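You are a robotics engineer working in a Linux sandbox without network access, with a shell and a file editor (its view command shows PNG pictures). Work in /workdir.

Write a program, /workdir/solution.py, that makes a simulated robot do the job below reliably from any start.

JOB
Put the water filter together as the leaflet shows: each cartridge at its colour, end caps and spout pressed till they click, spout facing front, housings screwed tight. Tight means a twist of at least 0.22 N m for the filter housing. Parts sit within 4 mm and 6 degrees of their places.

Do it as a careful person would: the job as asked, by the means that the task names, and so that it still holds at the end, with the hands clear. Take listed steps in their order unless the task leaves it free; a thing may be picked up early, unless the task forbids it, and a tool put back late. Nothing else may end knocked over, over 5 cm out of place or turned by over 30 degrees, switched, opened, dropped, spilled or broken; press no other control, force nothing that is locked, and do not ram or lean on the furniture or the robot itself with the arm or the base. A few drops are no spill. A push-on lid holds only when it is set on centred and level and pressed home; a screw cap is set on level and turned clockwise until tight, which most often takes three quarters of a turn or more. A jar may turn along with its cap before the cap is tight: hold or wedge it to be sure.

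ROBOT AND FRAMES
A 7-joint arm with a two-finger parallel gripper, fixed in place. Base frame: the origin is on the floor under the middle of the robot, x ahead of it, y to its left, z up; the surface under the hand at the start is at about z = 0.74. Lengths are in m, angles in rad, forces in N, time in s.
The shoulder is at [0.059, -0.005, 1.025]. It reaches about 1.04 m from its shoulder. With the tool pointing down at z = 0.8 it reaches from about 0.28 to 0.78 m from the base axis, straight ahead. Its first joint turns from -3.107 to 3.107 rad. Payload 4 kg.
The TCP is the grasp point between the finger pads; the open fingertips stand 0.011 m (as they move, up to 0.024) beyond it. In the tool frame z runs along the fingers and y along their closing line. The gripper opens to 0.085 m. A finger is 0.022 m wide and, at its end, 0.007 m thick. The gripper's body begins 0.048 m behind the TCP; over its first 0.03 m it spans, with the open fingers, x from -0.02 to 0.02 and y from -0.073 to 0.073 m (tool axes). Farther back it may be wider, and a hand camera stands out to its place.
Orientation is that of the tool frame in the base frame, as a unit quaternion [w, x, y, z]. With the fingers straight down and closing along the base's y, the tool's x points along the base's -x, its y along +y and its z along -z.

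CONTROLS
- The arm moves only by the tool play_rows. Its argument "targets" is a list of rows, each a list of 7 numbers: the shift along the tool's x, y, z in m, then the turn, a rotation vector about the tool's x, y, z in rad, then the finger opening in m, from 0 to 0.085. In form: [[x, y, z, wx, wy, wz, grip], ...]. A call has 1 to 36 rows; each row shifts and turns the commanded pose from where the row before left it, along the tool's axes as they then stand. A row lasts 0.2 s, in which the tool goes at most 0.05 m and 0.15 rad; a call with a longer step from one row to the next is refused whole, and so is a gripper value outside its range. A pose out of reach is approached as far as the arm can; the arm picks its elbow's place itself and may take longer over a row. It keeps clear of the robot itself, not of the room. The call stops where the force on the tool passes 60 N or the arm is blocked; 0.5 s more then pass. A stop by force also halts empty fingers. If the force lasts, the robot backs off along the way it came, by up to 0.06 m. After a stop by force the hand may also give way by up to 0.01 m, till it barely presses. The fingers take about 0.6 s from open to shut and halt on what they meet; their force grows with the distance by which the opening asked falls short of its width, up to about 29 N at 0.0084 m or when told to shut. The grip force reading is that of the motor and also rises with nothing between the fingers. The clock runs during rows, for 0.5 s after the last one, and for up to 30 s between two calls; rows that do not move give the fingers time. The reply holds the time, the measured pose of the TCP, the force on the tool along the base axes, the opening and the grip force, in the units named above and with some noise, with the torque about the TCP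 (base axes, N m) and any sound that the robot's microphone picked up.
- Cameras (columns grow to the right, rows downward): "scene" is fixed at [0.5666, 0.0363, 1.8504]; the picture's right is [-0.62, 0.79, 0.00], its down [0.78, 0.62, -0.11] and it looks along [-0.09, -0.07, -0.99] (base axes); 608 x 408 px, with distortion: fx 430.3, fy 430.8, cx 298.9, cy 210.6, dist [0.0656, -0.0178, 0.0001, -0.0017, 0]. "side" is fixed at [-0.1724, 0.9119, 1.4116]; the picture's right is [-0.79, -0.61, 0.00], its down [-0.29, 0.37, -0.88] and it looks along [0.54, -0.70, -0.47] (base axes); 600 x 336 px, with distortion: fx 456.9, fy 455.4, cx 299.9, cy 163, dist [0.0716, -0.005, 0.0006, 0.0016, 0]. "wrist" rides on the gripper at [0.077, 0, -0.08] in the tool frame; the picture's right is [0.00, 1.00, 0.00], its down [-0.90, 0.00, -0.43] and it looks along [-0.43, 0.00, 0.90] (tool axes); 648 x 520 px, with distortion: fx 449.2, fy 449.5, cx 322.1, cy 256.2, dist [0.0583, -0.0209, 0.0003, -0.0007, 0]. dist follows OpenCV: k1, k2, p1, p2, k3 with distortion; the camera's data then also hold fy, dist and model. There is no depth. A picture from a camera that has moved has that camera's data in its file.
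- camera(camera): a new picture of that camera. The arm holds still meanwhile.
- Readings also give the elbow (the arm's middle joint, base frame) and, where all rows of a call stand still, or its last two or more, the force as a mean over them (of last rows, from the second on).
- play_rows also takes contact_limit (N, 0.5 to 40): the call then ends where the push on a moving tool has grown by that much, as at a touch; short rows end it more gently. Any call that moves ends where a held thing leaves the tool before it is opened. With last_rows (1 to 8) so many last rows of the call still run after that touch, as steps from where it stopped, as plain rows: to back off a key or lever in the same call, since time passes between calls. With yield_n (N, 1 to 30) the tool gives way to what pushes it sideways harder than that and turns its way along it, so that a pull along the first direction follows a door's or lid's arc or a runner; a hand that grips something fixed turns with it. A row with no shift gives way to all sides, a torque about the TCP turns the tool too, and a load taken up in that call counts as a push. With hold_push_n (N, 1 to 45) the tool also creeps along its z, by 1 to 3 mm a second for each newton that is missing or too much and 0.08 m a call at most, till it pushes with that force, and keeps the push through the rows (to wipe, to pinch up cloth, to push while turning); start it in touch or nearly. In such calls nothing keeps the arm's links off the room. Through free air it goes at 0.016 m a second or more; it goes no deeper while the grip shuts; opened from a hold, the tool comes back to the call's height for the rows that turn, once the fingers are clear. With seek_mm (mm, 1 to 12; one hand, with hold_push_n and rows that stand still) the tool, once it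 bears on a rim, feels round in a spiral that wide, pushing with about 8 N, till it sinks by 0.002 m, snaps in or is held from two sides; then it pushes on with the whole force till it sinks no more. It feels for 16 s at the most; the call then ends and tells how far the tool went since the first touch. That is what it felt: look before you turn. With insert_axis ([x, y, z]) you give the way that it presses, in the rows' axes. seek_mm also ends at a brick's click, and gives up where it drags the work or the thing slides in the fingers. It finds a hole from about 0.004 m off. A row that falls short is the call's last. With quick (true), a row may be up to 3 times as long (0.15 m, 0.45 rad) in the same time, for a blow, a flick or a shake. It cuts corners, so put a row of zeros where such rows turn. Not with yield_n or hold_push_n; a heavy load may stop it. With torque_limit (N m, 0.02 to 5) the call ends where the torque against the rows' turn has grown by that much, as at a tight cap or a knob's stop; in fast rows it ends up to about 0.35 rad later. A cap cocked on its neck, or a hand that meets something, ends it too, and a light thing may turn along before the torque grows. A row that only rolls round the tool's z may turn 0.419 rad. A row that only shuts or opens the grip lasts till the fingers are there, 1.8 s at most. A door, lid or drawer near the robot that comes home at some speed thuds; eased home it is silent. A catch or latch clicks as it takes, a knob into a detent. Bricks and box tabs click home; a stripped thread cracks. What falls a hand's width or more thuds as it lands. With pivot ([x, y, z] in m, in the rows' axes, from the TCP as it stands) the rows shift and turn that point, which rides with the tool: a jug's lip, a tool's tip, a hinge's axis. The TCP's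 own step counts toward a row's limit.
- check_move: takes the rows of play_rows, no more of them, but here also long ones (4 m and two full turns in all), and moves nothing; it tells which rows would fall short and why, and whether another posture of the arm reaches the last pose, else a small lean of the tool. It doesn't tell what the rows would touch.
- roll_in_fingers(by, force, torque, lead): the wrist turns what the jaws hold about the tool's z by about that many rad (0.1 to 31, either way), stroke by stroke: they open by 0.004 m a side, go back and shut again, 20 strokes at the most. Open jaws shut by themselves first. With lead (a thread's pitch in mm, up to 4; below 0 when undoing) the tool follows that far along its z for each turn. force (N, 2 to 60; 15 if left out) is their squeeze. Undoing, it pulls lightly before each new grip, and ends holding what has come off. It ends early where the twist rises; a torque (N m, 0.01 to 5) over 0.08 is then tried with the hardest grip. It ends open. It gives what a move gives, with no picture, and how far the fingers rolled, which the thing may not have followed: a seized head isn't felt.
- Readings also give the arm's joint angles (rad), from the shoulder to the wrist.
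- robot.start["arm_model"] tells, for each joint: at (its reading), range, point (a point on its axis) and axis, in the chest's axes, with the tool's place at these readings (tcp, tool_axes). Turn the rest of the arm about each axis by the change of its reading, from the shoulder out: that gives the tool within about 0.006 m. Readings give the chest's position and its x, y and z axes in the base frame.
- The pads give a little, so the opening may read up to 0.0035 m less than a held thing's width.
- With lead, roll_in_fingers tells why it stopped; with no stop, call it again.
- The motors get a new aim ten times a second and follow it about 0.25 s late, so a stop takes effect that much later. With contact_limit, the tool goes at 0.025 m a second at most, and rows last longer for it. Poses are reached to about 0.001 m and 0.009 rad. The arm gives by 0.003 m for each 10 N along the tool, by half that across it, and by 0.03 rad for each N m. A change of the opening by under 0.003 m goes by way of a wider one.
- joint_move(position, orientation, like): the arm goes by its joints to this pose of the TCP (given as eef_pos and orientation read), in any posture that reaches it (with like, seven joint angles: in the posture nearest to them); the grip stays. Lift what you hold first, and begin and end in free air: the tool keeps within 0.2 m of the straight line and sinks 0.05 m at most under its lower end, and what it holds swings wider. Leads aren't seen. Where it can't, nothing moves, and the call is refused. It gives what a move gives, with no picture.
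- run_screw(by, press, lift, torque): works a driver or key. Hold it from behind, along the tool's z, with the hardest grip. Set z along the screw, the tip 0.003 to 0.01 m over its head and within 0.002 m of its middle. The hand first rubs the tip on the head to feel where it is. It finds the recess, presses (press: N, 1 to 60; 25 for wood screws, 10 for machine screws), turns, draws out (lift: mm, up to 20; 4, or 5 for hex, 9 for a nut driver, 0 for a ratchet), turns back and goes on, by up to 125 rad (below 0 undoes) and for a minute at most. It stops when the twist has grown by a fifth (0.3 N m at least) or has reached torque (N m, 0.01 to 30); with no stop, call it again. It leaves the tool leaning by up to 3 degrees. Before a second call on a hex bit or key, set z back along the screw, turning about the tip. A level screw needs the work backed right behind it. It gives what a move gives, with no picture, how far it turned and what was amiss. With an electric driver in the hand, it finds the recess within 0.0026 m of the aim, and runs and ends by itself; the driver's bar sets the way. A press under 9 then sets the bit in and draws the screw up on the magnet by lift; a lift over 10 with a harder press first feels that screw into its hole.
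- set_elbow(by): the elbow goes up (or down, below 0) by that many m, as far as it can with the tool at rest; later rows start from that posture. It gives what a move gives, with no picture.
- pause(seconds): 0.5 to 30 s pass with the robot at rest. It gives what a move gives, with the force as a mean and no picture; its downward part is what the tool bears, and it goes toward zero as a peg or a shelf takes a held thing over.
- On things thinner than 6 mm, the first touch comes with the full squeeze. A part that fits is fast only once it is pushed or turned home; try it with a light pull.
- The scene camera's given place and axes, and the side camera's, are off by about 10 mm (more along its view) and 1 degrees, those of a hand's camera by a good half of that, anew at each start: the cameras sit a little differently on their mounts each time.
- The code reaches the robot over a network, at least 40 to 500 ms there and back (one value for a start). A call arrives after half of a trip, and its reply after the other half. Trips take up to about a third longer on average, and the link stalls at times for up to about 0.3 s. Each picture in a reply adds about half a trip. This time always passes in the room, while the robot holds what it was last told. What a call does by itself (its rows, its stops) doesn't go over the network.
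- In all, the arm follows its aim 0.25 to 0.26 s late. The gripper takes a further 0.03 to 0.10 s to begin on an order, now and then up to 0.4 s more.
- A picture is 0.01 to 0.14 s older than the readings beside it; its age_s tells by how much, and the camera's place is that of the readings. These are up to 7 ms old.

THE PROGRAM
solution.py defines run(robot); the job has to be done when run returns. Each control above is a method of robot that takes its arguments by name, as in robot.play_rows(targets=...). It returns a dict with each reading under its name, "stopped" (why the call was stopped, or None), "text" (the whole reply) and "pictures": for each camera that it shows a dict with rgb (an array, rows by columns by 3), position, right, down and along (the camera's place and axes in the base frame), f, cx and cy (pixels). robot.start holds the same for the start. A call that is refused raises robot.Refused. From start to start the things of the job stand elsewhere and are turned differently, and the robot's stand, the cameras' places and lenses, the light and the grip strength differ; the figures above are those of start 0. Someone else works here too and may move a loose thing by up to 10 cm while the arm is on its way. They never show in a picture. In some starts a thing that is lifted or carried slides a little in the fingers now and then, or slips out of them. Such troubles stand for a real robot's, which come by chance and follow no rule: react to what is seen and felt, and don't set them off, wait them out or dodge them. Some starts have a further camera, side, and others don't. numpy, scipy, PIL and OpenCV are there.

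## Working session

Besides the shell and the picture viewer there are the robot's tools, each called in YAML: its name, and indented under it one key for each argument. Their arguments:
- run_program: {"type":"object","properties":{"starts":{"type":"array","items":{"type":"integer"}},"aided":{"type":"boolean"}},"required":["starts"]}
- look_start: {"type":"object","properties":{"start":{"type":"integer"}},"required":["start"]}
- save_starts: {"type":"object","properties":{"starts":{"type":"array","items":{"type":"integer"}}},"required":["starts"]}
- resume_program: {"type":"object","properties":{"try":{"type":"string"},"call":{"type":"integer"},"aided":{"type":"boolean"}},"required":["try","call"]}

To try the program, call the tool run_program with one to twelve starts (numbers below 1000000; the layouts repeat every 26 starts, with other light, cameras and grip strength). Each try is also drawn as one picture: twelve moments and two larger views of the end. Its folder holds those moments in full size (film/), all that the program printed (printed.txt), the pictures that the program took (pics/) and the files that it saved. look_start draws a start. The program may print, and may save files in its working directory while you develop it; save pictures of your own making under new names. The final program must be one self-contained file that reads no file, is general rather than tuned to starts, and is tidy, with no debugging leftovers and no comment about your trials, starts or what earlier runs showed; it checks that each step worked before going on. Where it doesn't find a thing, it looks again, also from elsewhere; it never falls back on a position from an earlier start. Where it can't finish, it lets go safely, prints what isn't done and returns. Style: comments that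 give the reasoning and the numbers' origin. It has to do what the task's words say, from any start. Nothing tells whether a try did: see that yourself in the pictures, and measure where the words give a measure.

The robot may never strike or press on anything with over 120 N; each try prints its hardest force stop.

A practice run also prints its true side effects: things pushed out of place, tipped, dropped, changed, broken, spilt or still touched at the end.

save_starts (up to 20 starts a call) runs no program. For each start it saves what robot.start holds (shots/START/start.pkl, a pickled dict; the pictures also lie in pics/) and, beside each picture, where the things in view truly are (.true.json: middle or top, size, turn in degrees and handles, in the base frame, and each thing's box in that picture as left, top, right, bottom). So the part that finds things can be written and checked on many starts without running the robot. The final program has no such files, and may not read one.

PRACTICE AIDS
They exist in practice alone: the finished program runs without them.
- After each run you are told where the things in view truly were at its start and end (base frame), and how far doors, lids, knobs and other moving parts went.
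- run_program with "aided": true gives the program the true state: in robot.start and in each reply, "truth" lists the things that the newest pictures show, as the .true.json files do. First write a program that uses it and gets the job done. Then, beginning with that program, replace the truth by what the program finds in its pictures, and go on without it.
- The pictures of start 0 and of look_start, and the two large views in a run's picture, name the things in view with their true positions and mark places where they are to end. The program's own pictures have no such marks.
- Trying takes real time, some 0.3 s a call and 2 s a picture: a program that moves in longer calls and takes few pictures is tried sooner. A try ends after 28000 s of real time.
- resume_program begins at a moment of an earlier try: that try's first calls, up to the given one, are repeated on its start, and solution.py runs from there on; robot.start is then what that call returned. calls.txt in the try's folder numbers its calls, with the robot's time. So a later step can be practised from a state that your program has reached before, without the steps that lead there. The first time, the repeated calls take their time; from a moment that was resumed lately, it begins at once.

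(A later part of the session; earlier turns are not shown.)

```bash
cd /workdir; cat src/c_see.py
```

```text
# ---------------------------------------------------------------- pictures

def sample(image, pixels):
    pixels = np.asarray(pixels, np.float32)
    return cv2.remap(image, pixels[..., 0], pixels[..., 1], cv2.INTER_LINEAR, borderMode=cv2.BORDER_REPLICATE)


def wood_colour(rgb):
    """The table's colour in a picture, and the share of the picture that it takes."""
    pixels = rgb[::4, ::4].reshape(-1, 3)
    log = np.log(pixels + 4)
    warm = (log[:, 0] - log[:, 2] > 0.28) & (log[:, 0] - log[:, 1] < 0.55) & (log[:, 1] - log[:, 2] < 0.7)
    return (np.median(pixels[warm], 0) if warm.any() else np.median(pixels, 0)), warm.mean()


class View:
    """One picture of the hand camera, with its geometry and its colours."""

    WOOD = np.array([1.31, 1.0, 0.75], np.float32)      # the table's colour where white is white

    def __init__(self, picture, opening, mount, wood=None):
        self.rgb = np.asarray(picture["rgb"], np.float32)
        self.size = np.array(self.rgb.shape[1::-1])
        self.focal = np.array([picture["f"], picture.get("fy", picture["f"])])
        self.centre = np.array([picture["cx"], picture["cy"]])
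        self.dist = np.asarray(picture.get("dist", np.zeros(5)), float)
        axes = Rotation.from_matrix(np.array([picture["right"], picture["down"], picture["along"]]).T).as_matrix()
        self.given = pose(picture["position"], axes)
        # The given place follows the hand itself, more truly than the joint readings do.
        self.tool = self.given @ inverse(CAMERA)
        self.opening = opening
        self.set_mount(mount)
        # The table is the reference for the light: its hue from a wide view, its brightness from this one.
        own, share = wood_colour(self.rgb)
        self.wood = own if wood is None else wood * (own[1] / wood[1] if share > 0.15 else 1)
        self.maps = {}

    def set_mount(self, mount):
        self.camera = self.given @ pose(mount[:3], rot(mount[3:]))
        self.place = self.camera[:3, 3]

    def project(self, points):
        q = (np.asarray(points) - self.place) @ self.camera[:3, :3]
        depth = np.maximum(q[..., 2], 1e-3)
        # Far outside the picture the lens formula would fold points back in.
        x, y = np.clip(q[..., 0] / depth, -1.3, 1.3), np.clip(q[..., 1] / depth, -1.3, 1.3)
        k1, k2, p1, p2, k3 = self.dist
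        r2 = x * x + y * y
        gain = 1 + r2 * (k1 + r2 * (k2 + r2 * k3))
        u = x * gain + 2 * p1 * x * y + p2 * (r2 + 2 * x * x)
        v = y * gain + p1 * (r2 + 2 * y * y) + 2 * p2 * x * y
        return np.stack([u, v], -1) * self.focal + self.centre

    def pixels_per_metre(self, point):
        return self.focal[0] / np.linalg.norm(point - self.place)

    def colour(self, name):
        """How much each pixel is of the named colour, from 0 to 1."""
        if not self.maps:
            light = cv2.GaussianBlur(self.rgb, (0, 0), 0.7) * (self.WOOD / self.wood).astype(np.float32)
            log = np.log(light + 0.04)
            # Log ratios to green don't change in shade. They are: wood (0.26, -0.27), white and black
            # about (0, 0), red (0.9, -0.3), yellow (0.24, -1.45), green (-0.6, -0.43), blue (-0.5, 0.5).
            r, b, bright = log[..., 0] - log[..., 1], log[..., 2] - log[..., 1], light[..., 1]
            grey = ramp(b - r, -0.42, -0.24) * ramp(r, -0.32, -0.16)
            woody = ramp(np.hypot(r - 0.26, b + 0.32), 0.3, 0.16)
            self.maps = {
                "red": ramp(r, 0.42, 0.68) * ramp(b, -0.9, -0.7),
                "yellow": ramp(b, -0.6, -1.0) * ramp(r, 0.7, 0.55),
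                "green": ramp(r, -0.1, -0.4) * ramp(b, -0.08, -0.22),
                "blue": ramp(b - r, 0.3, 0.7) * ramp(b, 0.08, 0.22),
                "grey": grey,
                "glassy": ramp(b - r, -0.4, -0.2) * ramp(b, -0.25, -0.1),               # a housing, bands and all
                "white": grey * ramp(bright, 0.6, 0.9),
                "black": grey * ramp(bright, 0.95, 0.7),
                "wood": woody,
                "pale": woody * ramp(bright, 1.05, 1.35) * ramp(b + r, 0.0, -0.1),     # the block and the rest
                "dark": np.clip(1 - light[..., 0] / 2, 0, 1),                          # print on the white base
            }
            self.maps["near blue"] = cv2.dilate(ramp(b - r, 0.15, 0.45) * ramp(b, 0.0, 0.15), np.ones((5, 5), np.uint8))
        return self.maps[name]

    def clear(self, blockers=()):
        """1 where neither the fingers nor the given convex bodies cover the picture, else 0."""
        mask = np.ones(self.rgb.shape[:2], np.uint8)
        fingers = [carry(self.tool, np.vstack([np.c_[np.full(len(c), x), c] for x in (-half, half)]))
                   for half, c in finger_pieces(self.opening)]
        for body in [*fingers, *blockers]:
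            # Only what lies before the lens can be drawn.
            body = body[(body - self.place) @ self.camera[:3, 2] > 0.005]
            if len(body) > 2:
                cv2.fillConvexPoly(mask, cv2.convexHull(np.round(self.project(body)).astype(np.int32)), 0)
        return cv2.erode(mask, np.ones((7, 7), np.uint8), borderValue=0).astype(np.float32)


# ---------------------------------------------------------------- fitting outlines

class Piece(NamedTuple):
    """A convex body whose outline shows as the edge of a colour; only the stretch between two heights counts."""
    colour: str
    body: np.ndarray
    span: tuple = (-np.inf, np.inf)


def silhouette(view, frame, body):
    """Points of a convex body that lie on its outline in a view, and the outline's outward normals."""
    pixels = view.project(carry(frame, body))
    a = cv2.convexHull(pixels.astype(np.float32), returnPoints=False)[:, 0]
    b = np.roll(a, -1)
    side = pixels[b] - pixels[a]
    length = np.maximum(np.linalg.norm(side, axis=1), 1e-9)
    ends = np.r_[0, np.cumsum(length)]
    marks = np.arange(0, ends[-1], max(1.5, ends[-1] / 150))
    k = np.searchsorted(ends, marks, "right") - 1
    share = ((marks - ends[k]) / length[k])[:, None]
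    normals = unit(np.c_[side[k, 1], -side[k, 0]])
    normals *= np.sign(((pixels[a[k]] - pixels[a].mean(0)) * normals).sum(1))[:, None]
    return body[a[k]] * (1 - share) + body[b[k]] * share, normals


def find_edges(view, colour, pixels, normals, reach):
    """Along each normal, the spot where the colour ends, and whether there is one within reach.

    The colour "any" stands for every change of light or hue: white on white and chrome have no other.
    """
    steps = np.arange(-reach - 4, reach + 4.01, 0.5)
    lines = pixels[:, None] + steps[None, :, None] * normals[:, None]
    light = sample(view.rgb, lines)
    if colour == "any":
        drop = 2 * np.linalg.norm(ndimage.gaussian_filter1d(np.log(light + 15), 2, order=1, axis=1), axis=2)
    else:
        drop = -2 * ndimage.gaussian_filter1d(sample(view.colour(colour), lines), 2, order=1, axis=1)
    best = (drop * (abs(steps) <= reach) * (1 - 0.4 * (steps / reach) ** 2)).argmax(1)
    # The colour maps are not linear in the light, so the exact spot is the raw picture's steepest change.
    change = (ndimage.gaussian_filter1d(light, 1.2, order=1, axis=1) ** 2).sum(2)
    offset = steps[best]
    for _ in range(3):
        weight = change * np.exp(-0.5 * ((steps - offset[:, None]) / 1.2) ** 2) + 1e-12
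        offset = (weight * steps).sum(1) / weight.sum(1)
    return pixels + offset[:, None] * normals, drop[np.arange(len(best)), best] > (0.05 if colour in ("dark", "any") else 0.1)


@dataclass
class Fit:
    pose: np.ndarray
    quality: float              # the share of the visible outline that lies on an edge
    seen: float                 # the share of the outline that is visible
    mount: np.ndarray = None


def fit_outlines(views, pieces, start, spread, reach=0.005, axes=np.eye(3), blockers=(), mount=None, pivot=(0, 0, 0)):
    """Move a part until its outlines lie on the pictures' edges.

    The pieces are given in the part's frame. spread holds the expected error of the
    start in three shifts and three turns about the given axes; 0 keeps one fixed. With mount, the
    camera's seat is fitted as well.
    """
    spread = np.r_[spread, [0.006] * 3 + [0.012] * 3 if mount is not None else [0] * 6]
    free = spread > 0

    def unpack(x):
        step = np.zeros(12)
        step[free] = x * spread[free]
        if mount is not None:
            for view in views:
                view.set_mount(mount + step[6:])
        return pose(carry(start, pivot) + axes @ step[:3], rot(axes @ step[3:6]) @ start[:3, :3]) @ inverse(pose(pivot)), step[6:]

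    def misfit(x):
        frame = unpack(x)[0]
        return np.concatenate([((view.project(carry(view.tool if on_hand else frame, points)) - edges) * normals).sum(1)
                               for view, on_hand, points, edges, normals in found] + [0.5 * x])

    x, frame = np.zeros(free.sum()), start
    masks = [view.clear(blockers) for view in views]
    widest = max(3.0, reach * max(view.pixels_per_metre(start[:3, 3]) for view in views))
    for pixels_reach in [*np.geomspace(widest, 2.5, 2 + int(np.log2(widest / 2.5) * 1.5)), 2.5]:
        found, visible, total = [], 0, 0
        for view, mask in zip(views, masks):
            # The pads pin the camera down at close range, once the rest has brought them within a few pixels.
            fingers = pad_pieces(view.opening) if mount is not None and pixels_reach < 8 else []
            for on_hand, (colour, body, span) in [(False, piece) for piece in pieces] + [(True, piece) for piece in fingers]:
                place = view.tool if on_hand else frame
                points, normals = silhouette(view, place, body)
                pixels = view.project(carry(place, points))
                shown = (span[0] <= points[:, 2]) & (points[:, 2] <= span[1])
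                total += shown.sum()
                if shown.any() and not on_hand:
                    shown &= sample(mask, pixels[None])[0] > 0.5
                visible += shown.sum()
                if shown.any():
                    edges, good = find_edges(view, colour, pixels[shown], normals[shown], pixels_reach)
                    found.append((view, on_hand, points[shown][good], edges[good], normals[shown][good]))
        count = sum(len(entry[2]) for entry in found)
        if count < 12:
            return Fit(start, 0.0, visible / max(total, 1), mount)
        if free.any():
            x = least_squares(misfit, x, loss="cauchy", f_scale=max(0.4, pixels_reach / 4), max_nfev=20).x
        frame = unpack(x)[0]
    on_edge = (abs(misfit(x)[:count]) < 1.2).sum()
    return Fit(frame, on_edge / visible, visible / total, None if mount is None else mount + unpack(x)[1])


def pad_pieces(opening):
    """The last 25 mm of the two finger pads, with their chamfered tips, in the tool frame."""
    tip, ys = fingertip(opening), opening / 2 + np.array([0, 0.0066])
    pad = np.vstack([lattice([-x, x], ys, [tip - z]) for x, z in ((PAD_HALF, 0.03), (PAD_HALF, 0.0033), (PAD_HALF - 0.0029, 0))])
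    return [Piece("any", pad * [1, side, 1], (tip - 0.025, np.inf)) for side in (1, -1)]


@lru_cache(maxsize=None)
def part_pieces(kind):
    """A part's coloured outline, and further ones that hold where gloss or a like background spoils the first."""
    outline = Piece("any" if kind.colour in ("white", "grey") else kind.colour, rings(kind.profile))
    top = Piece("any", rings(kind.profile[-1:]))
    if kind is HOUSING:
        return [outline, top, Piece("any", rings(HOUSING_FOOT + kind.profile[-1:]), (-np.inf, HOUSING_FOOT[-1][1] + 0.001))]
    if kind is CAP:
        return [outline, top]
    return [outline] if kind in (GASKET, SPOUT) else [outline, Piece("any", rings(NIPPLE))]


@lru_cache(maxsize=None)
def base_pieces(drains):
    """The base's outline, its two dark labels and, while the sockets are empty, their drain holes."""
    pieces = [Piece("grey", rounded_box(PLATE_X, PLATE_Y, (-PLATE_THICK, 0), PLATE_ROUND))]
    for colour in ("black", "green"):
        pieces.append(Piece("dark", lattice(SOCKET_X[colour] + np.array([-1, 1]) * LABEL_HALF[0],
                                            LABEL_Y + np.array([-1, 1]) * LABEL_HALF[1], [0])))
    if drains:
        pieces += [Piece("dark", rings([(DRAIN_RADIUS, 0.0003)], 24) + [at, 0, 0]) for at in SOCKET_X.values()]
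    return pieces


BLOCK_PIECES = [Piece("any", rounded_box(BLOCK_X, BLOCK_Y, (0, BLOCK_HEIGHT), 0.002))]


# ---------------------------------------------------------------- searching the table

def search(views, probes, level, yaws=(0.0,), around=None, blockers=(), count=1, gap=0.03):
    """The best places for a pattern that stands at the given height, as (score, pose).

    probes are (colour, weight, points): the colour should show at those points of the pattern, or,
    with a weight below 0, should not. Each probe scores its weight times a mean from -0.5 to 0.5.
    """
    cell = 0.004 if around is None else 0.003
    (x0, x1), (y0, y1) = ((0.1, 1.2), (-0.85, 0.85)) if around is None else [(c - 0.22, c + 0.22) for c in around[:2]]
    xs, ys = np.arange(x0, x1, cell), np.arange(y0, y1, cell)
    margin = int(max(np.linalg.norm(points[:, :2], axis=1).max() for _, _, points in probes) / cell) + 2
    masks = [view.clear(blockers) for view in views]
    layers = {}
    for z in {z for _, _, points in probes for z in points[:, 2]}:
        grid = lattice(xs, ys, [level + z]).reshape(len(xs), len(ys), 3)
        pixels = [view.project(grid) for view in views]
        shown = [sample(mask, p) for mask, p in zip(masks, pixels)]
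        for colour in {colour for colour, _, points in probes if z in points[:, 2]}:
            layer = sum(s * (sample(view.colour(colour), p) - 0.5) for view, p, s in zip(views, pixels, shown))
            layers[colour, z] = np.pad(layer / np.maximum(sum(shown), 1), margin)
    best, best_yaw = np.full((len(xs), len(ys)), -np.inf, np.float32), np.zeros((len(xs), len(ys)))
    for yaw in yaws:
        score = np.zeros_like(best)
        for colour, weight, points in probes:
            part = np.zeros_like(best)
            for (i, j), z in zip(np.round((points @ rot_z(yaw).T)[:, :2] / cell).astype(int) + margin, points[:, 2]):
                part += layers[colour, z][i:i + len(xs), j:j + len(ys)]
            score += part * (weight / len(points))
        best_yaw[score > best] = yaw
        best = np.maximum(best, score)
    results = []
    for _ in range(count):
        i, j = np.unravel_index(best.argmax(), best.shape)
        results.append((float(best[i, j]), pose([xs[i], ys[j], level], rot_z(best_yaw[i, j]))))
        best[np.hypot(xs[:, None] - xs[i], ys[None] - ys[j]) < gap] = -np.inf
    return results


@lru_cache(maxsize=None)
def part_probes(kind):
    """A standing round part: its colour inside its outline, and not just outside."""
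    r, top = kind.radius, kind.profile[-1][1]
    if kind is GASKET:
        return [("red", 1, rings([(0.0265, 0.004)], 16)), ("red", -1, rings([(0.017, 0.004), (0.037, 0.004)], 8))]
    if kind is HOUSING:
        return [("glassy", 0.7, rings([(0.02, z) for z in (0.005, 0.055, 0.107)], 8)),
                ("near blue", 0.6, rings([(0.026, 0.107), (0.0265, 0.095)], 12)),
                ("glassy", -0.7, rings([(r + 0.008, 0.107), (r + 0.008, 0.005)], 10))]
    return [(kind.colour, 1, rings([(0.75 * r, top * share) for share in (0.05, 0.5, 0.95)], 8)),
            (kind.colour, -1, rings([(r + 0.008, 0.0), (r + 0.008, top)], 10))]


def base_probes():
    (x0, x1), (y0, y1) = PLATE_X, PLATE_Y
    return [("white", 1, border(x0 + 0.006, x1 - 0.006, y0 + 0.004, y1 - 0.004, 0, 8)),
            ("white", -1, border(x0 - 0.012, x1 + 0.012, y0 - 0.012, y1 + 0.012, 0, 8)),
            ("green", 0.3, lattice(SOCKET_X["green"] + np.array([-0.018, 0, 0.018]), [LABEL_Y], [0])),
            ("black", 0.3, lattice([-0.018, 0, 0.018], [LABEL_Y], [0]))]


def leaflet_probes():
    slope = SHEET_BACK / SHEET_HEIGHT

    def sheet(ys, heights):
        return np.array([(z * slope, y, z) for y in ys for z in heights])

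    across, sides = np.linspace(-0.2, 0.2, 7), np.array([-1, 1])
    return [("white", 0.5, sheet(across, [0.008, 0.12, 0.25])),
            ("wood", 0.5, lattice([-0.012], across, [0.0])),
            ("white", 0.5, sheet(sides * (SHEET_HALF - 0.008), [0.008, 0.06, 0.12])),
            ("white", -0.5, sheet(sides * (SHEET_HALF + 0.012), [0.008, 0.06, 0.12]))]


def block_probes():
    (x0, x1), (y0, y1) = BLOCK_X, BLOCK_Y
    return [("pale", 1, border(x0 + 0.005, x1 - 0.005, y0 + 0.005, y1 - 0.005, BLOCK_HEIGHT, 5)),
            ("pale", -1, border(x0 - 0.008, x1 + 0.008, y0 - 0.008, y1 + 0.008, BLOCK_HEIGHT, 5))]


def spout_probes():
    """Chrome shows grey only where it faces up: along the bow's back and on the collar's shoulder."""
    back = np.round(bow(np.array([45, 65, 90, 115, 135]) * DEG) + [0.003, 0, 0.002], 3)
    return [("grey", 1, back), ("grey", -1, np.vstack([back + [0, 0.011, 0], back - [0, 0.011, 0]])),
            ("grey", 0.6, rings([(0.0075, COLLAR_HEIGHT)], 8)), ("grey", -0.3, rings([(0.017, COLLAR_HEIGHT)], 8))]


def rest_probes():
    x, y = REST_HALF
    return [("pale", 1, border(0.004 - x, x - 0.004, 0.004 - y, y - 0.004, REST_BOARD, 9)),
            ("pale", -1, border(-x - 0.008, x + 0.008, -y - 0.008, y + 0.008, REST_BOARD, 9)),
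            ("red", 0.5, np.vstack([rings([(0.0265, REST_HEIGHT + 0.004)], 8) + [i * REST_PITCH, 0, 0] for i in (-1, 0, 1)]))]
```

```bash
cd /workdir; cat src/d_room.py src/e_arm.py
```

```text
# ---------------------------------------------------------------- reach and clearance

@dataclass
class Solid:
    """A box or an upright cylinder, in its own frame, that the hand has to keep clear of."""
    frame: np.ndarray
    half: np.ndarray
    round: bool = False
    floor: bool = False         # parts stand on it, so fingertips do come near it

    def distance(self, points):
        q = abs(carry(inverse(self.frame), points))
        out = q - self.half
        if self.round:
            out = np.stack([np.hypot(q[..., 0], q[..., 1]) - self.half[0], out[..., 2]], -1)
        return np.linalg.norm(np.maximum(out, 0), axis=-1) + np.minimum(out.max(-1), 0)

    def corners(self):
        x, y, z = self.half
        return carry(self.frame, rings([(x, -z), (x, z)], 16) if self.round else lattice([-x, x], [-y, y], [-z, z]))


def box(frame, xs, ys, zs, floor=False):
    spans = np.array([xs, ys, zs], float)
    return Solid(frame @ pose(spans.mean(1)), np.ptp(spans, axis=1) / 2, floor=floor)


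def post(frame, radius, z0, z1, floor=False):
    return Solid(frame @ pose([0, 0, (z0 + z1) / 2]), np.array([radius, radius, (z1 - z0) / 2]), True, floor)


def part_solids(kind, frame):
    if kind is SPOUT:
        return [post(frame, COLLAR_RADIUS, 0, BOW_LEVEL),
                box(frame, (-0.006, 2 * BOW_RADIUS + 0.006), (-0.008, 0.008), (BOW_LEVEL - 0.02, kind.height))]
    return [post(frame, kind.radius, 0, kind.height)]


def clearances(tools, points, solids, floor_gain=1):
    """For each tool pose, the least distance from the tool's points to the solids."""
    tools = np.asarray(tools)
    spots = points @ tools[:, :3, :3].transpose(0, 2, 1) + tools[:, None, :3, 3]
    return np.min([s.distance(spots).min(1) * (floor_gain if s.floor else 1) for s in solids], 0)


# The arm's upper arm, forearm, and wrist to TCP, from the joint points of its model.
SHOULDER, UPPER_ARM, FOREARM, WRIST = np.array([0.06, 0.0, 1.025]), 0.4208, 0.3144, 0.3096
NEAREST, FARTHEST = 0.29, 0.722         # shoulder to wrist: short of folded (0.244) and of straight (0.735)
ELBOW_UP = [0.0, 0.4, 0.0, 1.3, 0.0, 1.4, 0.0]      # the posture used throughout: last joint in mid range


def bearing(place):
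    return heading(place - SHOULDER)


def hand_axes(yaw, tilt):
    """Fingers down, the camera's side towards yaw, and the fingers leant that way by tilt."""
    return rot_z(yaw) @ rot([0, -tilt, 0]) @ np.diag([1.0, -1, -1])


def strain(tool):
    """How near a pose takes the arm to its limits, with the elbow up: 0 is easy, over 1 is too far."""
    x, y, z = tool[:3, :3].T
    to_wrist = tool[:3, 3] - WRIST * z - SHOULDER
    span, along = np.linalg.norm(to_wrist), unit(to_wrist)
    elbow_along = (UPPER_ARM ** 2 - FOREARM ** 2 + span ** 2) / (2 * span)
    elbow_up = np.sqrt(max(UPPER_ARM ** 2 - elbow_along ** 2, 0))
    forearm = unit(along * (span - elbow_along) - unit(UP - along * along[2]) * elbow_up)
    bend = np.arccos(np.clip(forearm @ z, -1, 1))               # limit 2.04; at 0 the wrist flips
    roll = abs(np.arctan2(forearm @ y, forearm @ x))            # limit 3.05; the elbow's own swing adds to it
    return max(0.0, (span - 0.68) / (FARTHEST + 0.001 - 0.68), (0.36 - span) / (0.36 - NEAREST + 0.001),
               (bend - 1.7) / 0.25, (0.6 - bend) / 0.35, (roll - 1.2) / 1.1)


def within_reach(tool):
    """The pose, drawn in towards the shoulder or pushed away from it as far as the arm needs."""
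    to_wrist = tool[:3, 3] - WRIST * tool[:3, 2] - SHOULDER
    span = np.linalg.norm(to_wrist)
    level = unit(to_wrist * [1, 1, 0]) * np.sqrt(max(np.clip(span, NEAREST, FARTHEST) ** 2 - to_wrist[2] ** 2, 0))
    return pose(level - to_wrist * [1, 1, 0]) @ tool


def straight(a, b, shares):
    turn = rotvec(a[:3, :3].T @ b[:3, :3])
    return [pose(a[:3, 3] + s * (b - a)[:3, 3], a[:3, :3] @ rot(s * turn)) for s in shares]


def swing(a, b, shares):
    """Poses from a to b on an arc round the shoulder, with the hand turning through its middle position."""
    def split(tool):
        around = bearing(tool[:3, 3])
        local = pose(axes=rot_z(-around)) @ pose(-SHOULDER) @ tool
        yaw = heading(np.cross(UP, local[:3, 1]))
        return np.array([around, yaw]), pose(local[:3, 3], rot_z(-yaw) @ local[:3, :3])

    (angles_a, local_a), (angles_b, local_b) = split(a), split(b)
    poses = []
    for s, local in zip(shares, straight(local_a, local_b, shares)):
        around, yaw = angles_a + s * (angles_b - angles_a)
        poses.append(pose(SHOULDER, rot_z(around)) @ pose(local[:3, 3], rot_z(yaw) @ local[:3, :3]))
    return poses


def eased(a, b, step, turn_step=0.1):
    """Shares of the way from a to b, one a row, that start and end slowly."""
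    shift, turn = separation(a, b)
    count = 1 + int(np.ceil(1.5 * max(shift / step, turn / turn_step)))
    s = np.arange(1, count + 1) / count
    return s * s * (3 - 2 * s)


def route(start, goal, points, solids, widened):
    """The two corners of the lowest way up, across and down that keeps the tool's points clear.

    The way across keeps 15 mm from the widened solids. The ways up and down may come as near as
    4 mm, or as near as their ends are anyway.
    """
    least = np.minimum(clearances([start, goal], points, solids) - 0.002, 0.004)
    shares = np.linspace(0, 1, 25)
    for level in np.arange(min(start[2, 3], goal[2, 3]), 1.3, 0.015):
        a, b = (within_reach(raised(end, max(0, level - end[2, 3]))) for end in (start, goal))
        if (clearances([within_reach(p) for p in swing(a, b, shares)], points, widened).min() > 0.015
                and clearances(straight(start, a, shares[::3]), points, solids).min() > least[0]
                and clearances(straight(goal, b, shares[::3]), points, solids).min() > least[1]):
            return a, b
    raise Trouble("there is no clear way for the hand")


def camera_pose(point, distance, yaw, tilt):
    """The tool pose from which the hand camera looks straight at a point; yaw counts from the point's bearing."""
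    axes = hand_axes(bearing(point) + yaw, tilt)
    return pose(point - axes @ (CAMERA[:3, 3] + distance * CAMERA[:3, 2]), axes)


def overview_pose(around, out):
    """Looking straight down on the table at this bearing and this far out from the shoulder."""
    return camera_pose(np.r_[SHOULDER[:2], TABLE] + rot_z(around) @ [out, 0, 0], 0.59, 0, 25 * DEG)


def grip_spot(kind):
    """The spout is taken by the top of its bow: the fingers then don't hide its collar from the camera."""
    return np.array([BOW_RADIUS if kind is SPOUT else 0, 0, kind.grip_level])


def grip_pose(kind, yaw, tilt, floor):
    """Where the tool is, in an upright part's frame, when it holds the part with its tips above floor."""
    axes, tip = hand_axes(yaw, tilt), fingertip(kind.grip_width)
    tool = pose(grip_spot(kind) - axes[:, 2] * (tip - kind.grip_inset), axes)
    return raised(tool, max(0, floor - tip_level(tool, kind.grip_width)))


def tip_level(tool, opening):
    """The height of the fingertips' lowest corner."""
    return carry(tool, lattice([-PAD_HALF, PAD_HALF], [-opening / 2, opening / 2], [fingertip(opening)]))[:, 2].min()


def backed_off(kind, frame, tool):
    """The tool drawn back along its fingers till they are 10 mm over the part."""
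    top = carry(frame, skin(kind))[:, 2].max()
    return tool @ pose([0, 0, max(top + 0.01 - tip_level(tool, kind.grip_width), 0) / tool[2, 2]])


def awkwardness(kind, frame, tool, opening, lift, solids, slack=0.0):
    """A cost for holding a part at this frame, lifting it, and coming or going with open fingers.

    A plan is made without slack, so that it is still allowed with it when things turn out a little different.
    """
    tool = raised(tool, 0.005 * slack)
    above, back = raised(tool, lift), backed_off(kind, frame, tool)
    effort = max(strain(tool), strain(above), strain(back))
    if effort > 1 + 0.1 * slack:
        return np.inf
    points = np.vstack([hand_skin(opening), hand_skin(kind.grip_width)])      # closing fingers grow longer
    gap = clearances([above, *straight(tool, back, [0, 0.33, 0.67, 1])], points, solids, floor_gain=8).min()
    if gap < 0.002 * (1 - slack):
        return np.inf
    return effort ** 2 + 3 * ramp(gap, 0.02, 0) ** 2 + 0.05 * abs(wrap(heading(tool[:, 0]) - bearing(tool[:3, 3])))


# ---------------------------------------------------------------- the arm

class Arm:
    """Moves in absolute poses, and pictures of the hand camera.

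    Rows count from the commanded pose, and the joints stick some 0.5 mm to either side of it. Correcting
    from the readings would only hunt to and fro, so the commanded pose is kept track of instead.
    """

    def __init__(self, robot):
        self.robot, self.reply = robot, robot.start
        self.aim = self.reading         # the commanded pose, in the readings' terms
        self.bias = np.eye(4)           # from a pose as read to the pose that the camera tells
        self.opening = OPEN             # as last ordered
        self.mount = np.zeros(6)        # shift and turn of the camera from its nominal seat
        self.wood = None
        self.clicks = 0                 # how many replies have told of a snap so far

    @property
    def reading(self):
        w, x, y, z = self.reply["orientation"]
        return pose(self.reply["eef_pos"], Rotation.from_quat([x, y, z, w]).as_matrix())

    @property
    def tool(self):
        return self.reading @ self.bias

    @property
    def ordered(self):
        return self.aim @ self.bias

    @property
    def width(self):
        return self.reply["width"]

    @property
    def joints(self):
        return self.reply["joint angles"]

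    def call(self, control, **arguments):
        """Use one of the robot's controls; gives why it stopped, if it did."""
        try:
            self.reply = getattr(self.robot, control)(**arguments)
        except self.robot.Refused as refusal:
            raise Trouble(f"{control} was refused: {refusal}") from None
        self.clicks += bool(re.search("heard:.*(snap|click)", self.reply["text"]))
        return self.reply["stopped"]

    def follow(self, poses, **options):
        """Play a row for each pose, or more where one would be too long; gives why that stopped, if it did."""
        way = [self.aim]
        for goal in (p @ inverse(self.bias) for p in poses):
            shift, turn = separation(way[-1], goal)
            count = int(max(shift / 0.048, turn / 0.145)) + 1
            way += straight(way[-1], goal, np.arange(1, count + 1) / count)
        for first in range(0, len(way) - 1, 36):
            chain = way[first:first + 37]
            steps = [inverse(a) @ b for a, b in zip(chain, chain[1:])]
            rows = [[*map(float, step[:3, 3]), *map(float, rotvec(step[:3, :3])), float(self.opening)] for step in steps]
            stopped = self.call("play_rows", targets=rows, **options)
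            self.aim = chain[-1]
            if "out of reach" in self.reply["text"]:
                self.aim = self.reading
                raise Trouble("a pose was out of the arm's reach")
            if stopped:
                # After a stop the commanded pose lies on the rows' line, as far along as the tool got.
                line = [p for a, b in zip(chain, chain[1:]) for p in straight(a, b, np.linspace(0, 1, 16))]
                self.aim = min(line, key=lambda p: np.dot(separation(p, self.reading), [1, 0.05]))
                return stopped
        return None

    def move(self, goal, step=0.035, path=straight):
        """Go through free air, by at most this step a row."""
        start = self.ordered
        stopped = self.follow([within_reach(p) for p in path(start, goal, eased(start, goal, step))])
        if stopped:
            raise Trouble(f"a move was stopped: {stopped}")
        # In free air the readings scatter round the commanded pose; a large gap means that a control has moved it.
        gap = np.dot(separation(self.aim, self.reading), [1, 0.15])
        self.aim, = straight(self.aim, self.reading, [1 if gap > 0.005 else 0.2])

    def feel(self, goal, limit):
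        """Go straight at 15 mm a second, till the push has grown by the limit; tells whether it did."""
        start = self.ordered
        count = int(separation(start, goal)[0] / 0.003) + 1
        return bool(self.follow(straight(start, goal, np.arange(1, count + 1) / count), contact_limit=limit))

    def hold_still(self):
        self.follow([self.ordered])

    def set_fingers(self, opening):
        self.opening = min(opening, OPEN)
        self.hold_still()

    def wind_wrist(self, angle):
        """Roll about the fingers' own axis till the last joint reads about this angle, and set the elbow up again."""
        start, roll = self.ordered, self.joints[6] - angle
        self.follow([start @ pose(axes=rot_z(roll * share)) for share in (0.25, 0.5, 0.75, 1)])
        self.raise_elbow()

    def raise_elbow(self):
        """The elbow drifts aside as the wrist rolls, which takes the wrist's joints towards their ends."""
        if abs(self.joints[2]) > 0.6:
            self.call("set_elbow", by=0.2)
            self.aim = self.reading

    def take_posture(self, goal):
        x, y, z, w = Rotation.from_matrix(goal[:3, :3]).as_quat().tolist()
        like = [bearing(goal[:3, 3]), *ELBOW_UP[1:]]
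        stopped = self.call("joint_move", position=goal[:3, 3].tolist(), orientation=[w, x, y, z], like=like)
        self.aim = self.reading if stopped else goal

    def look(self):
        self.hold_still()       # a picture is older than its pose, so the arm has to be quite at rest
        picture = self.robot.camera(camera="wrist")["pictures"]["wrist"]
        view = View(picture, self.width, self.mount, self.wood)
        self.bias = inverse(self.reading) @ view.tool
        return view
```

```bash
cd /workdir; cat src/f_bench.py src/h_steps.py
```

```text
# ---------------------------------------------------------------- what stands where

GOOD_FIT = 0.45         # a part in its place has over half of its visible outline on edges
NEEDED = {GASKET: 3, CAP: 3, HOUSING: 3, SPOUT: 1, **{kind: 1 for kind in CARTRIDGES.values()}}


@dataclass(eq=False)
class Part:
    kind: Kind
    pose: np.ndarray
    state: str = "loose"        # or "held", or "fitted"


class Bench:
    """The places of the base, the parts and the other things, as last seen."""

    def __init__(self):
        self.base = self.leaflet = self.block = self.rest = None
        self.parts = []

    @property
    def table(self):
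        return TABLE if self.base is None else self.base[2, 3] - PLATE_THICK

    def loose(self, kind=None):
        return [p for p in self.parts if p.state == "loose" and kind in (None, p.kind)]

    def missing(self, kind):
        return NEEDED[kind] - sum(p.kind is kind for p in self.parts)

    def socket(self, colour):
        return self.base @ pose([SOCKET_X[colour], 0, 0])

    def port(self):
        """Where the spout belongs: its bow points to the labelled front."""
        return self.base @ pose([PORT_X, 0, PORT_HEIGHT], rot_z(-np.pi / 2))

    def in_port(self, part):
        return part.kind is SPOUT and apart(part.pose, self.port()) < 0.01

    def sheet(self):
        return box(self.leaflet @ pose(axes=rot([0, np.arctan2(SHEET_BACK, SHEET_HEIGHT), 0])), (-0.005, 0.02),
                   (-SHEET_HALF - 0.005, SHEET_HALF + 0.005), (0, np.hypot(SHEET_BACK, SHEET_HEIGHT) + 0.005))

    def plate(self):
        return box(self.base, PLATE_X, PLATE_Y, (-PLATE_THICK, 0), floor=True)

    def board(self):
        x, y = REST_HALF
        return box(self.rest, (-x, x), (-y, y), (0, REST_BOARD), floor=True)

    def solids(self, without=(), spare=0.0):
        """Everything to keep clear of; loose parts are widened by spare."""
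        solids = [box(pose([0, 0, self.table]), (-2, 2), (-2, 2), (-1, 0), floor=True)]
        if self.base is not None:
            solids += [self.plate(), post(self.port(), PORT_RADIUS, -PORT_HEIGHT, 0, floor=True)]
            solids += [post(self.socket(colour), NECK_RADIUS, 0, NECK_HEIGHT, floor=True) for colour in SOCKET_X]
        if self.leaflet is not None:
            solids += [self.sheet(), box(self.leaflet, (SHEET_BACK, SHEET_FOOT), (-SHEET_HALF, SHEET_HALF), (0, SHEET_HEIGHT))]
        if self.block is not None:
            solids.append(box(self.block, BLOCK_X, BLOCK_Y, (0, BLOCK_HEIGHT), floor=True))
        if self.rest is not None:
            solids.append(self.board())
            solids += [box(self.rest @ pose([i * REST_PITCH, 0, 0]), (-RAILS_HALF, RAILS_HALF), (-REST_HALF[1], REST_HALF[1]),
                           (0, REST_HEIGHT), floor=True) for i in (-1, 0, 1)]
        for part in self.parts:
            if part not in without and part.state != "held":
                for solid in part_solids(part.kind, part.pose):
                    solid.half[:2] += spare if part.state == "loose" else 0
                    solids.append(solid)
        return solids

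    def bodies(self, parts):
        return [solid.corners() for part in parts for solid in part_solids(part.kind, part.pose)]

    def blockers(self, views, place, colour, without=()):
        """The bodies that would spoil an outline at this place: those before it, and those of its colour."""
        def spoils(part):
            middle = carry(part.pose, [0, 0, part.kind.height / 2])
            before = any(np.linalg.norm(middle - v.place) < np.linalg.norm(place - v.place) for v in views)
            return before or part.kind.colour == colour or part.state == "held"

        return self.bodies([part for part in self.parts if part not in without and spoils(part)])

    # The base

    def fit_base(self, views, start, spread, reach, mount=None):
        empty = all(p.state == "loose" for p in self.parts)
        return fit_outlines(views, base_pieces(empty), start, [spread, spread, spread if mount is not None else 0, 0, 0, 5 * spread],
                            reach, blockers=self.bodies(self.parts), mount=mount)

    def move_base(self, base):
        """The base stands loose on the table; what is on it goes along."""
        for part in self.parts:
            if part.state == "fitted" or self.in_port(part):
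                part.pose = base @ inverse(self.base) @ part.pose
        self.base = base

    def check_base(self, views):
        """Tells whether the base is still in its place. One picture errs by 0.5 mm, so only more counts as a shift."""
        fit = self.fit_base(views, self.base, 0.002, 0.004)
        if fit.quality > 0.75 and np.dot(separation(fit.pose, self.base), [1, 0.1]) > 0.0012:
            self.move_base(fit.pose)
        return fit.quality > 0.6 or fit.seen < 0.1

    def find_base(self, views):
        """Its outline fits either way round, so both are tried: the labels and sockets decide."""
        (score, rough), = search(views, base_probes(), self.table + PLATE_THICK, np.arange(0, 360, 3) * DEG)
        view = min(views, key=lambda v: np.linalg.norm(v.project(rough[:3, 3]) - v.centre))
        fits = [self.fit_base([view], start, 0.01, 0.008) for start in (rough, rough @ pose([sum(PLATE_X), 0, 0], rot_z(np.pi)))]
        best = max(fits, key=lambda fit: fit.quality)
        return best.pose if score > 0.5 and best.quality > GOOD_FIT else None

    # The other things. In the search a true pattern scores about twice as much as the best look-alike.

    def covers(self):
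        """What hides the table, or could be taken for a part on it."""
        solids = [self.plate()] + ([] if self.leaflet is None else [self.sheet()])
        return [solid.corners() for solid in solids] + self.bodies(p for p in self.parts if p.state != "loose")

    def find_leaflet(self, views):
        (score, place), = search(views, leaflet_probes(), self.table, np.arange(-60, 61, 3) * DEG, blockers=[self.plate().corners()])
        if score > 0.6:
            self.leaflet = place

    def find_rest(self, views):
        (score, place), = search(views, rest_probes(), self.table, np.arange(0, 180, 2) * DEG, blockers=self.covers())
        if score > 0.4:
            self.rest = place

    def fit_block(self, views, start, spread):
        blockers = self.blockers(views, start[:3, 3], "pale", without=self.loose(SPOUT))
        return fit_outlines(views, BLOCK_PIECES, start, [spread, spread, 0, 0, 0, 15 * spread], spread, blockers=blockers)

    def find_block(self, views):
        """The spout is found by the block that it stands in, whose edges show far better than chrome."""
        probes = block_probes() + [(colour, weight, points + UP * BLOCK_HEIGHT) for colour, weight, points in spout_probes()]
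        found = search(views, probes, self.table, np.arange(0, 360, 4) * DEG, blockers=self.covers(), count=3, gap=0.1)
        fits = [(score, self.fit_block(views, rough, 0.008)) for score, rough in found]
        score, fit = max(fits, key=lambda entry: entry[0] + 2 * entry[1].quality)
        if score > 0.8 and fit.quality > GOOD_FIT and self.missing(SPOUT):
            self.block = fit.pose
            self.parts.append(Part(SPOUT, self.spout_in_block()))

    def spout_in_block(self):
        return raised(self.block, BLOCK_HEIGHT) @ pose(axes=rot([0, LEAN_IN_BLOCK, 0]))

    def fit_standing(self, views, kind, start, spread=0.004, rise=0.0, without=()):
        blockers = self.blockers(views, carry(start, [0, 0, kind.height / 2]), kind.colour, without)
        return fit_outlines(views, part_pieces(kind), start, [spread, spread, rise, 0, 0, 0], spread, blockers=blockers)

    def find_standing(self, views, kind):
        """Add the missing parts of a kind that stand on the table, or lie on the gaskets' rest."""
        found = []
        for level in (0, REST_HEIGHT) if kind is GASKET and self.rest is not None else (0,):
            for score, rough in search(views, part_probes(kind), self.table + level, blockers=self.covers(), count=self.missing(kind) + 3):
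                on_rest = self.rest is not None and self.board().distance(np.r_[rough[:2, 3], self.table]) < 0.005
                if on_rest == bool(level):
                    fit = self.fit_standing(views, kind, rough, 0.006)
                    found.append((score + fit.quality, fit.pose))
        for worth, place in sorted(found, key=lambda entry: -entry[0]):
            # Score and fit add up to about 1.4 or more for a true part, and to under 1 for shadows and the like.
            if worth > 1.15 and self.missing(kind) and all(apart(place, p.pose) > 0.8 * (kind.radius + p.kind.radius)
                                                            for p in self.parts if p.state != "held"):
                self.parts.append(Part(kind, place))

    def take_stock(self, views):
        """Find the loose things anew; tells whether every part is accounted for."""
        self.parts = [p for p in self.parts if p.state != "loose" or self.in_port(p)]
        self.find_leaflet(views)
        self.find_rest(views)
        for kind in NEEDED:
            if self.missing(kind):
                self.find_block(views) if kind is SPOUT else self.find_standing(views, kind)
        return not any(self.missing(kind) for kind in NEEDED)

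    def refit(self, part, view):
        """Fit a loose part near where it was last seen, as (the fit, the part's pose by it)."""
        if self.in_port(part):
            return self.fit_base([view], self.base, 0.002, 0.004), part.pose
        if part.kind is SPOUT:
            fit = self.fit_block([view], self.block, 0.005)
            return fit, fit.pose @ inverse(self.block) @ part.pose
        fit = self.fit_standing([view], part.kind, part.pose, 0.005, without=[part])
        return fit, fit.pose


# ---------------------------------------------------------------- the leaflet's steps

TIGHT = 0.35            # N m: well over the 0.22 asked for, and under the 0.5 at which the base begins to slide
TRIES = 5


class Job(Handler):
    def __init__(self, robot):
        super().__init__(robot)
        self.fitted = {}                # by kind and socket

    def bring(self, kind, seats, lift):
        if self.part is None:
            self.pick(kind, seats, lift)
        return self.line_up(seats, lift)

    def confirm(self, part, seat):
        """Make sure from a picture, and if need be from two more, that a released part sits in its seat."""
        bench, kind = self.bench, part.kind
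        middle = carry(seat, [0, 0, kind.height / 2])
        for more in ((), (-50, 50)):
            views = [self.look_at(middle, 0.25, yaw * DEG, 10 * DEG) for yaw in more] or [self.look()]
            fit = bench.fit_standing(views, kind, seat, 0.003, rise=0.002, without=[part])
            if fit.quality > GOOD_FIT and apart(fit.pose, seat) < 0.003 and abs(fit.pose[2, 3] - seat[2, 3]) < 0.003:
                part.pose = raised(fit.pose, seat[2, 3] - fit.pose[2, 3])
                return
        bench.parts.remove(part)
        raise Trouble(f"the {kind.name} does not sit in its place")

    def fit_gasket(self, colour):
        # The fingertips reach under the ring, so it is let go that much over the plate, well down on the neck.
        drop = 0.001 - GASKET.tip_floor
        frame = self.bring(GASKET, any_way_round(raised(self.bench.socket(colour), drop)), NECK_HEIGHT + 0.01)
        self.lower(frame, NECK_HEIGHT - drop, 3, lambda height: height < 0.006)
        seat = self.bench.socket(colour)
        self.confirm(self.let_go(seat, "fitted"), seat)

    def fit_cartridge(self, colour):
        frame = self.bring(CARTRIDGES[colour], any_way_round(self.bench.socket(colour)), NECK_HEIGHT + 0.012)
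        self.lower(frame, NECK_HEIGHT, 4, lambda height: height < 0.008)
        self.confirm(self.let_go(frame, "fitted"), self.bench.socket(colour))

    def press_home(self, frame, entry):
        """Lower a snap-in part till it clicks, which takes about 4 N; it gets up to 15 N if it is in but silent."""
        arm, before = self.arm, self.arm.clicks

        def clicked(height):
            for force in (8, 15):
                if arm.clicks == before and height < entry - 0.0035:
                    arm.feel(raised(arm.ordered, -0.008), force)
            return arm.clicks > before

        self.lower(frame, entry, 4, clicked)

    def fit_cap(self, colour):
        cartridge, = [p for p in self.bench.parts if p.kind is CARTRIDGES[colour]]
        entry = NIPPLE[-1][1] - CARTRIDGE_BODY
        frame = self.bring(CAP, any_way_round(raised(cartridge.pose, CARTRIDGE_BODY)), entry + 0.012)
        self.press_home(frame, entry)
        self.confirm(self.let_go(frame, "fitted"), frame)

    def fit_housing(self, colour):
        bench = self.bench
        if not any(p.kind is HOUSING and p.state == "fitted" and apart(p.pose, bench.socket(colour)) < 0.01 for p in bench.parts):
            # It goes down over the capped cartridge and 4 mm over the neck, where the thread begins.
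            entry = CARTRIDGE_BODY + CAP.height - THREAD_START
            frame = self.bring(HOUSING, any_way_round(raised(bench.socket(colour), THREAD_START)), entry + 0.01)
            self.lower(frame, entry, 4, lambda height: height < (NECK_HEIGHT - THREAD_START) / 2)
            self.let_go(frame, "fitted")
        self.screw_tight(next(p for p in bench.parts if p.kind is HOUSING and apart(p.pose, bench.socket(colour)) < 0.01), colour)

    def screw_tight(self, housing, colour):
        """Take the housing anew, upright and on its axis, and turn it down till the twist has twice stopped the wrist."""
        arm, bench = self.arm, self.bench
        socket = bench.socket(colour)
        standing = pose(np.r_[socket[:2, 3], housing.pose[2, 3]])
        # The strokes roll the last joint down by up to 2.7 rad, so they begin a little above its middle.
        grip = standing @ grip_pose(HOUSING, bearing(socket[:3, 3]) + 0.5, 0, 0)
        arm.opening = approach_opening(HOUSING)
        self.travel(backed_off(HOUSING, standing, grip))
        if arm.feel(grip, 4):
            raise Trouble("the fingers met something on the way to the housing")
        # From its first touch the thread takes 3 turns; a stop with next to no turn before it confirms the one before.
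        for _ in range(6):
            stopped = arm.call("roll_in_fingers", by=10, force=20, torque=TIGHT, lead=THREAD_PITCH * 1000)
            arm.aim, arm.opening = arm.reading, arm.width
            tight = bool(stopped) and "torque asked" in stopped and arm.reply["fingers rolled"] < 0.2
            if tight:
                break
            arm.wind_wrist(0.3)
        housing.pose = raised(socket, GASKET.height)
        arm.move(backed_off(HOUSING, standing, arm.ordered), 0.015)
        arm.wind_wrist(np.clip(arm.joints[6], -1, 1))
        if not tight:
            raise Trouble("the housing did not come tight")
        bench.check_base([self.look()])
        self.confirm(housing, raised(bench.socket(colour), GASKET.height))

    def fit_spout(self):
        """Once it has clicked the spout won't turn, but before that it can rest in the port.

        Where no grip serves both at the block and facing front, it is set there facing another way, and taken anew.
        """
        arm, bench = self.arm, self.bench
        for _ in range(3):
            # Its bow may not point towards the housings, which lie at -90 degrees from the front.
            seats = [(0 if yaw == 0 else 4 + abs(yaw), bench.port() @ pose(axes=rot_z(yaw))) for yaw in np.arange(-45, 226, 15) * DEG]
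            frame = self.bring(SPOUT, seats, PEG_LENGTH + 0.01)
            if separation(frame, bench.port())[1] < 5 * DEG:
                self.press_home(frame, PEG_LENGTH)
                turned = wrap(heading((arm.tool @ self.held)[:, 0]) - heading(bench.port()[:, 0]))
                self.let_go(bench.port(), "fitted")
                if abs(turned) > 6 * DEG:
                    raise Trouble(f"the spout clicked in {turned / DEG:.0f} degrees off the front")
                return
            # 10 mm up, even the 4 mm that lower() adds stay short of the catch.
            self.lower(raised(frame, 0.01), PEG_LENGTH - 0.01, 3, lambda height: height < 0.002)
            self.let_go(raised(frame, 0.0015) @ pose(axes=rot([0, LEAN_IN_PORT, 0])), "loose")
        raise Trouble("the spout could not be turned to the front")

    def attempt(self, name, step, *arguments):
        """Carry out a step; after any trouble, look round and take it up again."""
        for tried in range(TRIES):
            try:
                if tried:
                    self.stand_clear()
                    if self.bench.parts:
                        self.look_round()
                step(*arguments)
                print(f"done: {name}")
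                return True
            except Trouble as trouble:
                print(f"{name}: {trouble}")
        return False

    def finish(self):
        for action in (self.stand_clear, lambda: self.part and self.put_back(), self.stand_clear):
            try:
                action()
            except Trouble as trouble:
                print(f"on leaving: {trouble}")


def run(robot):
    job = Job(robot)
    steps = [("finding the parts", job.set_out)]
    for name, step in (("gasket", job.fit_gasket), ("cartridge", job.fit_cartridge), ("end cap", job.fit_cap), ("housing", job.fit_housing)):
        steps += [(f"{name} at the {colour} label", step, colour) for colour in SOCKET_X]
    steps.append(("spout", job.fit_spout))
    while steps and job.attempt(*steps[0]):
        steps.pop(0)
    job.finish()
    print("NOT done: " + ", ".join(step[0] for step in steps) if steps else "the filter is assembled")
```

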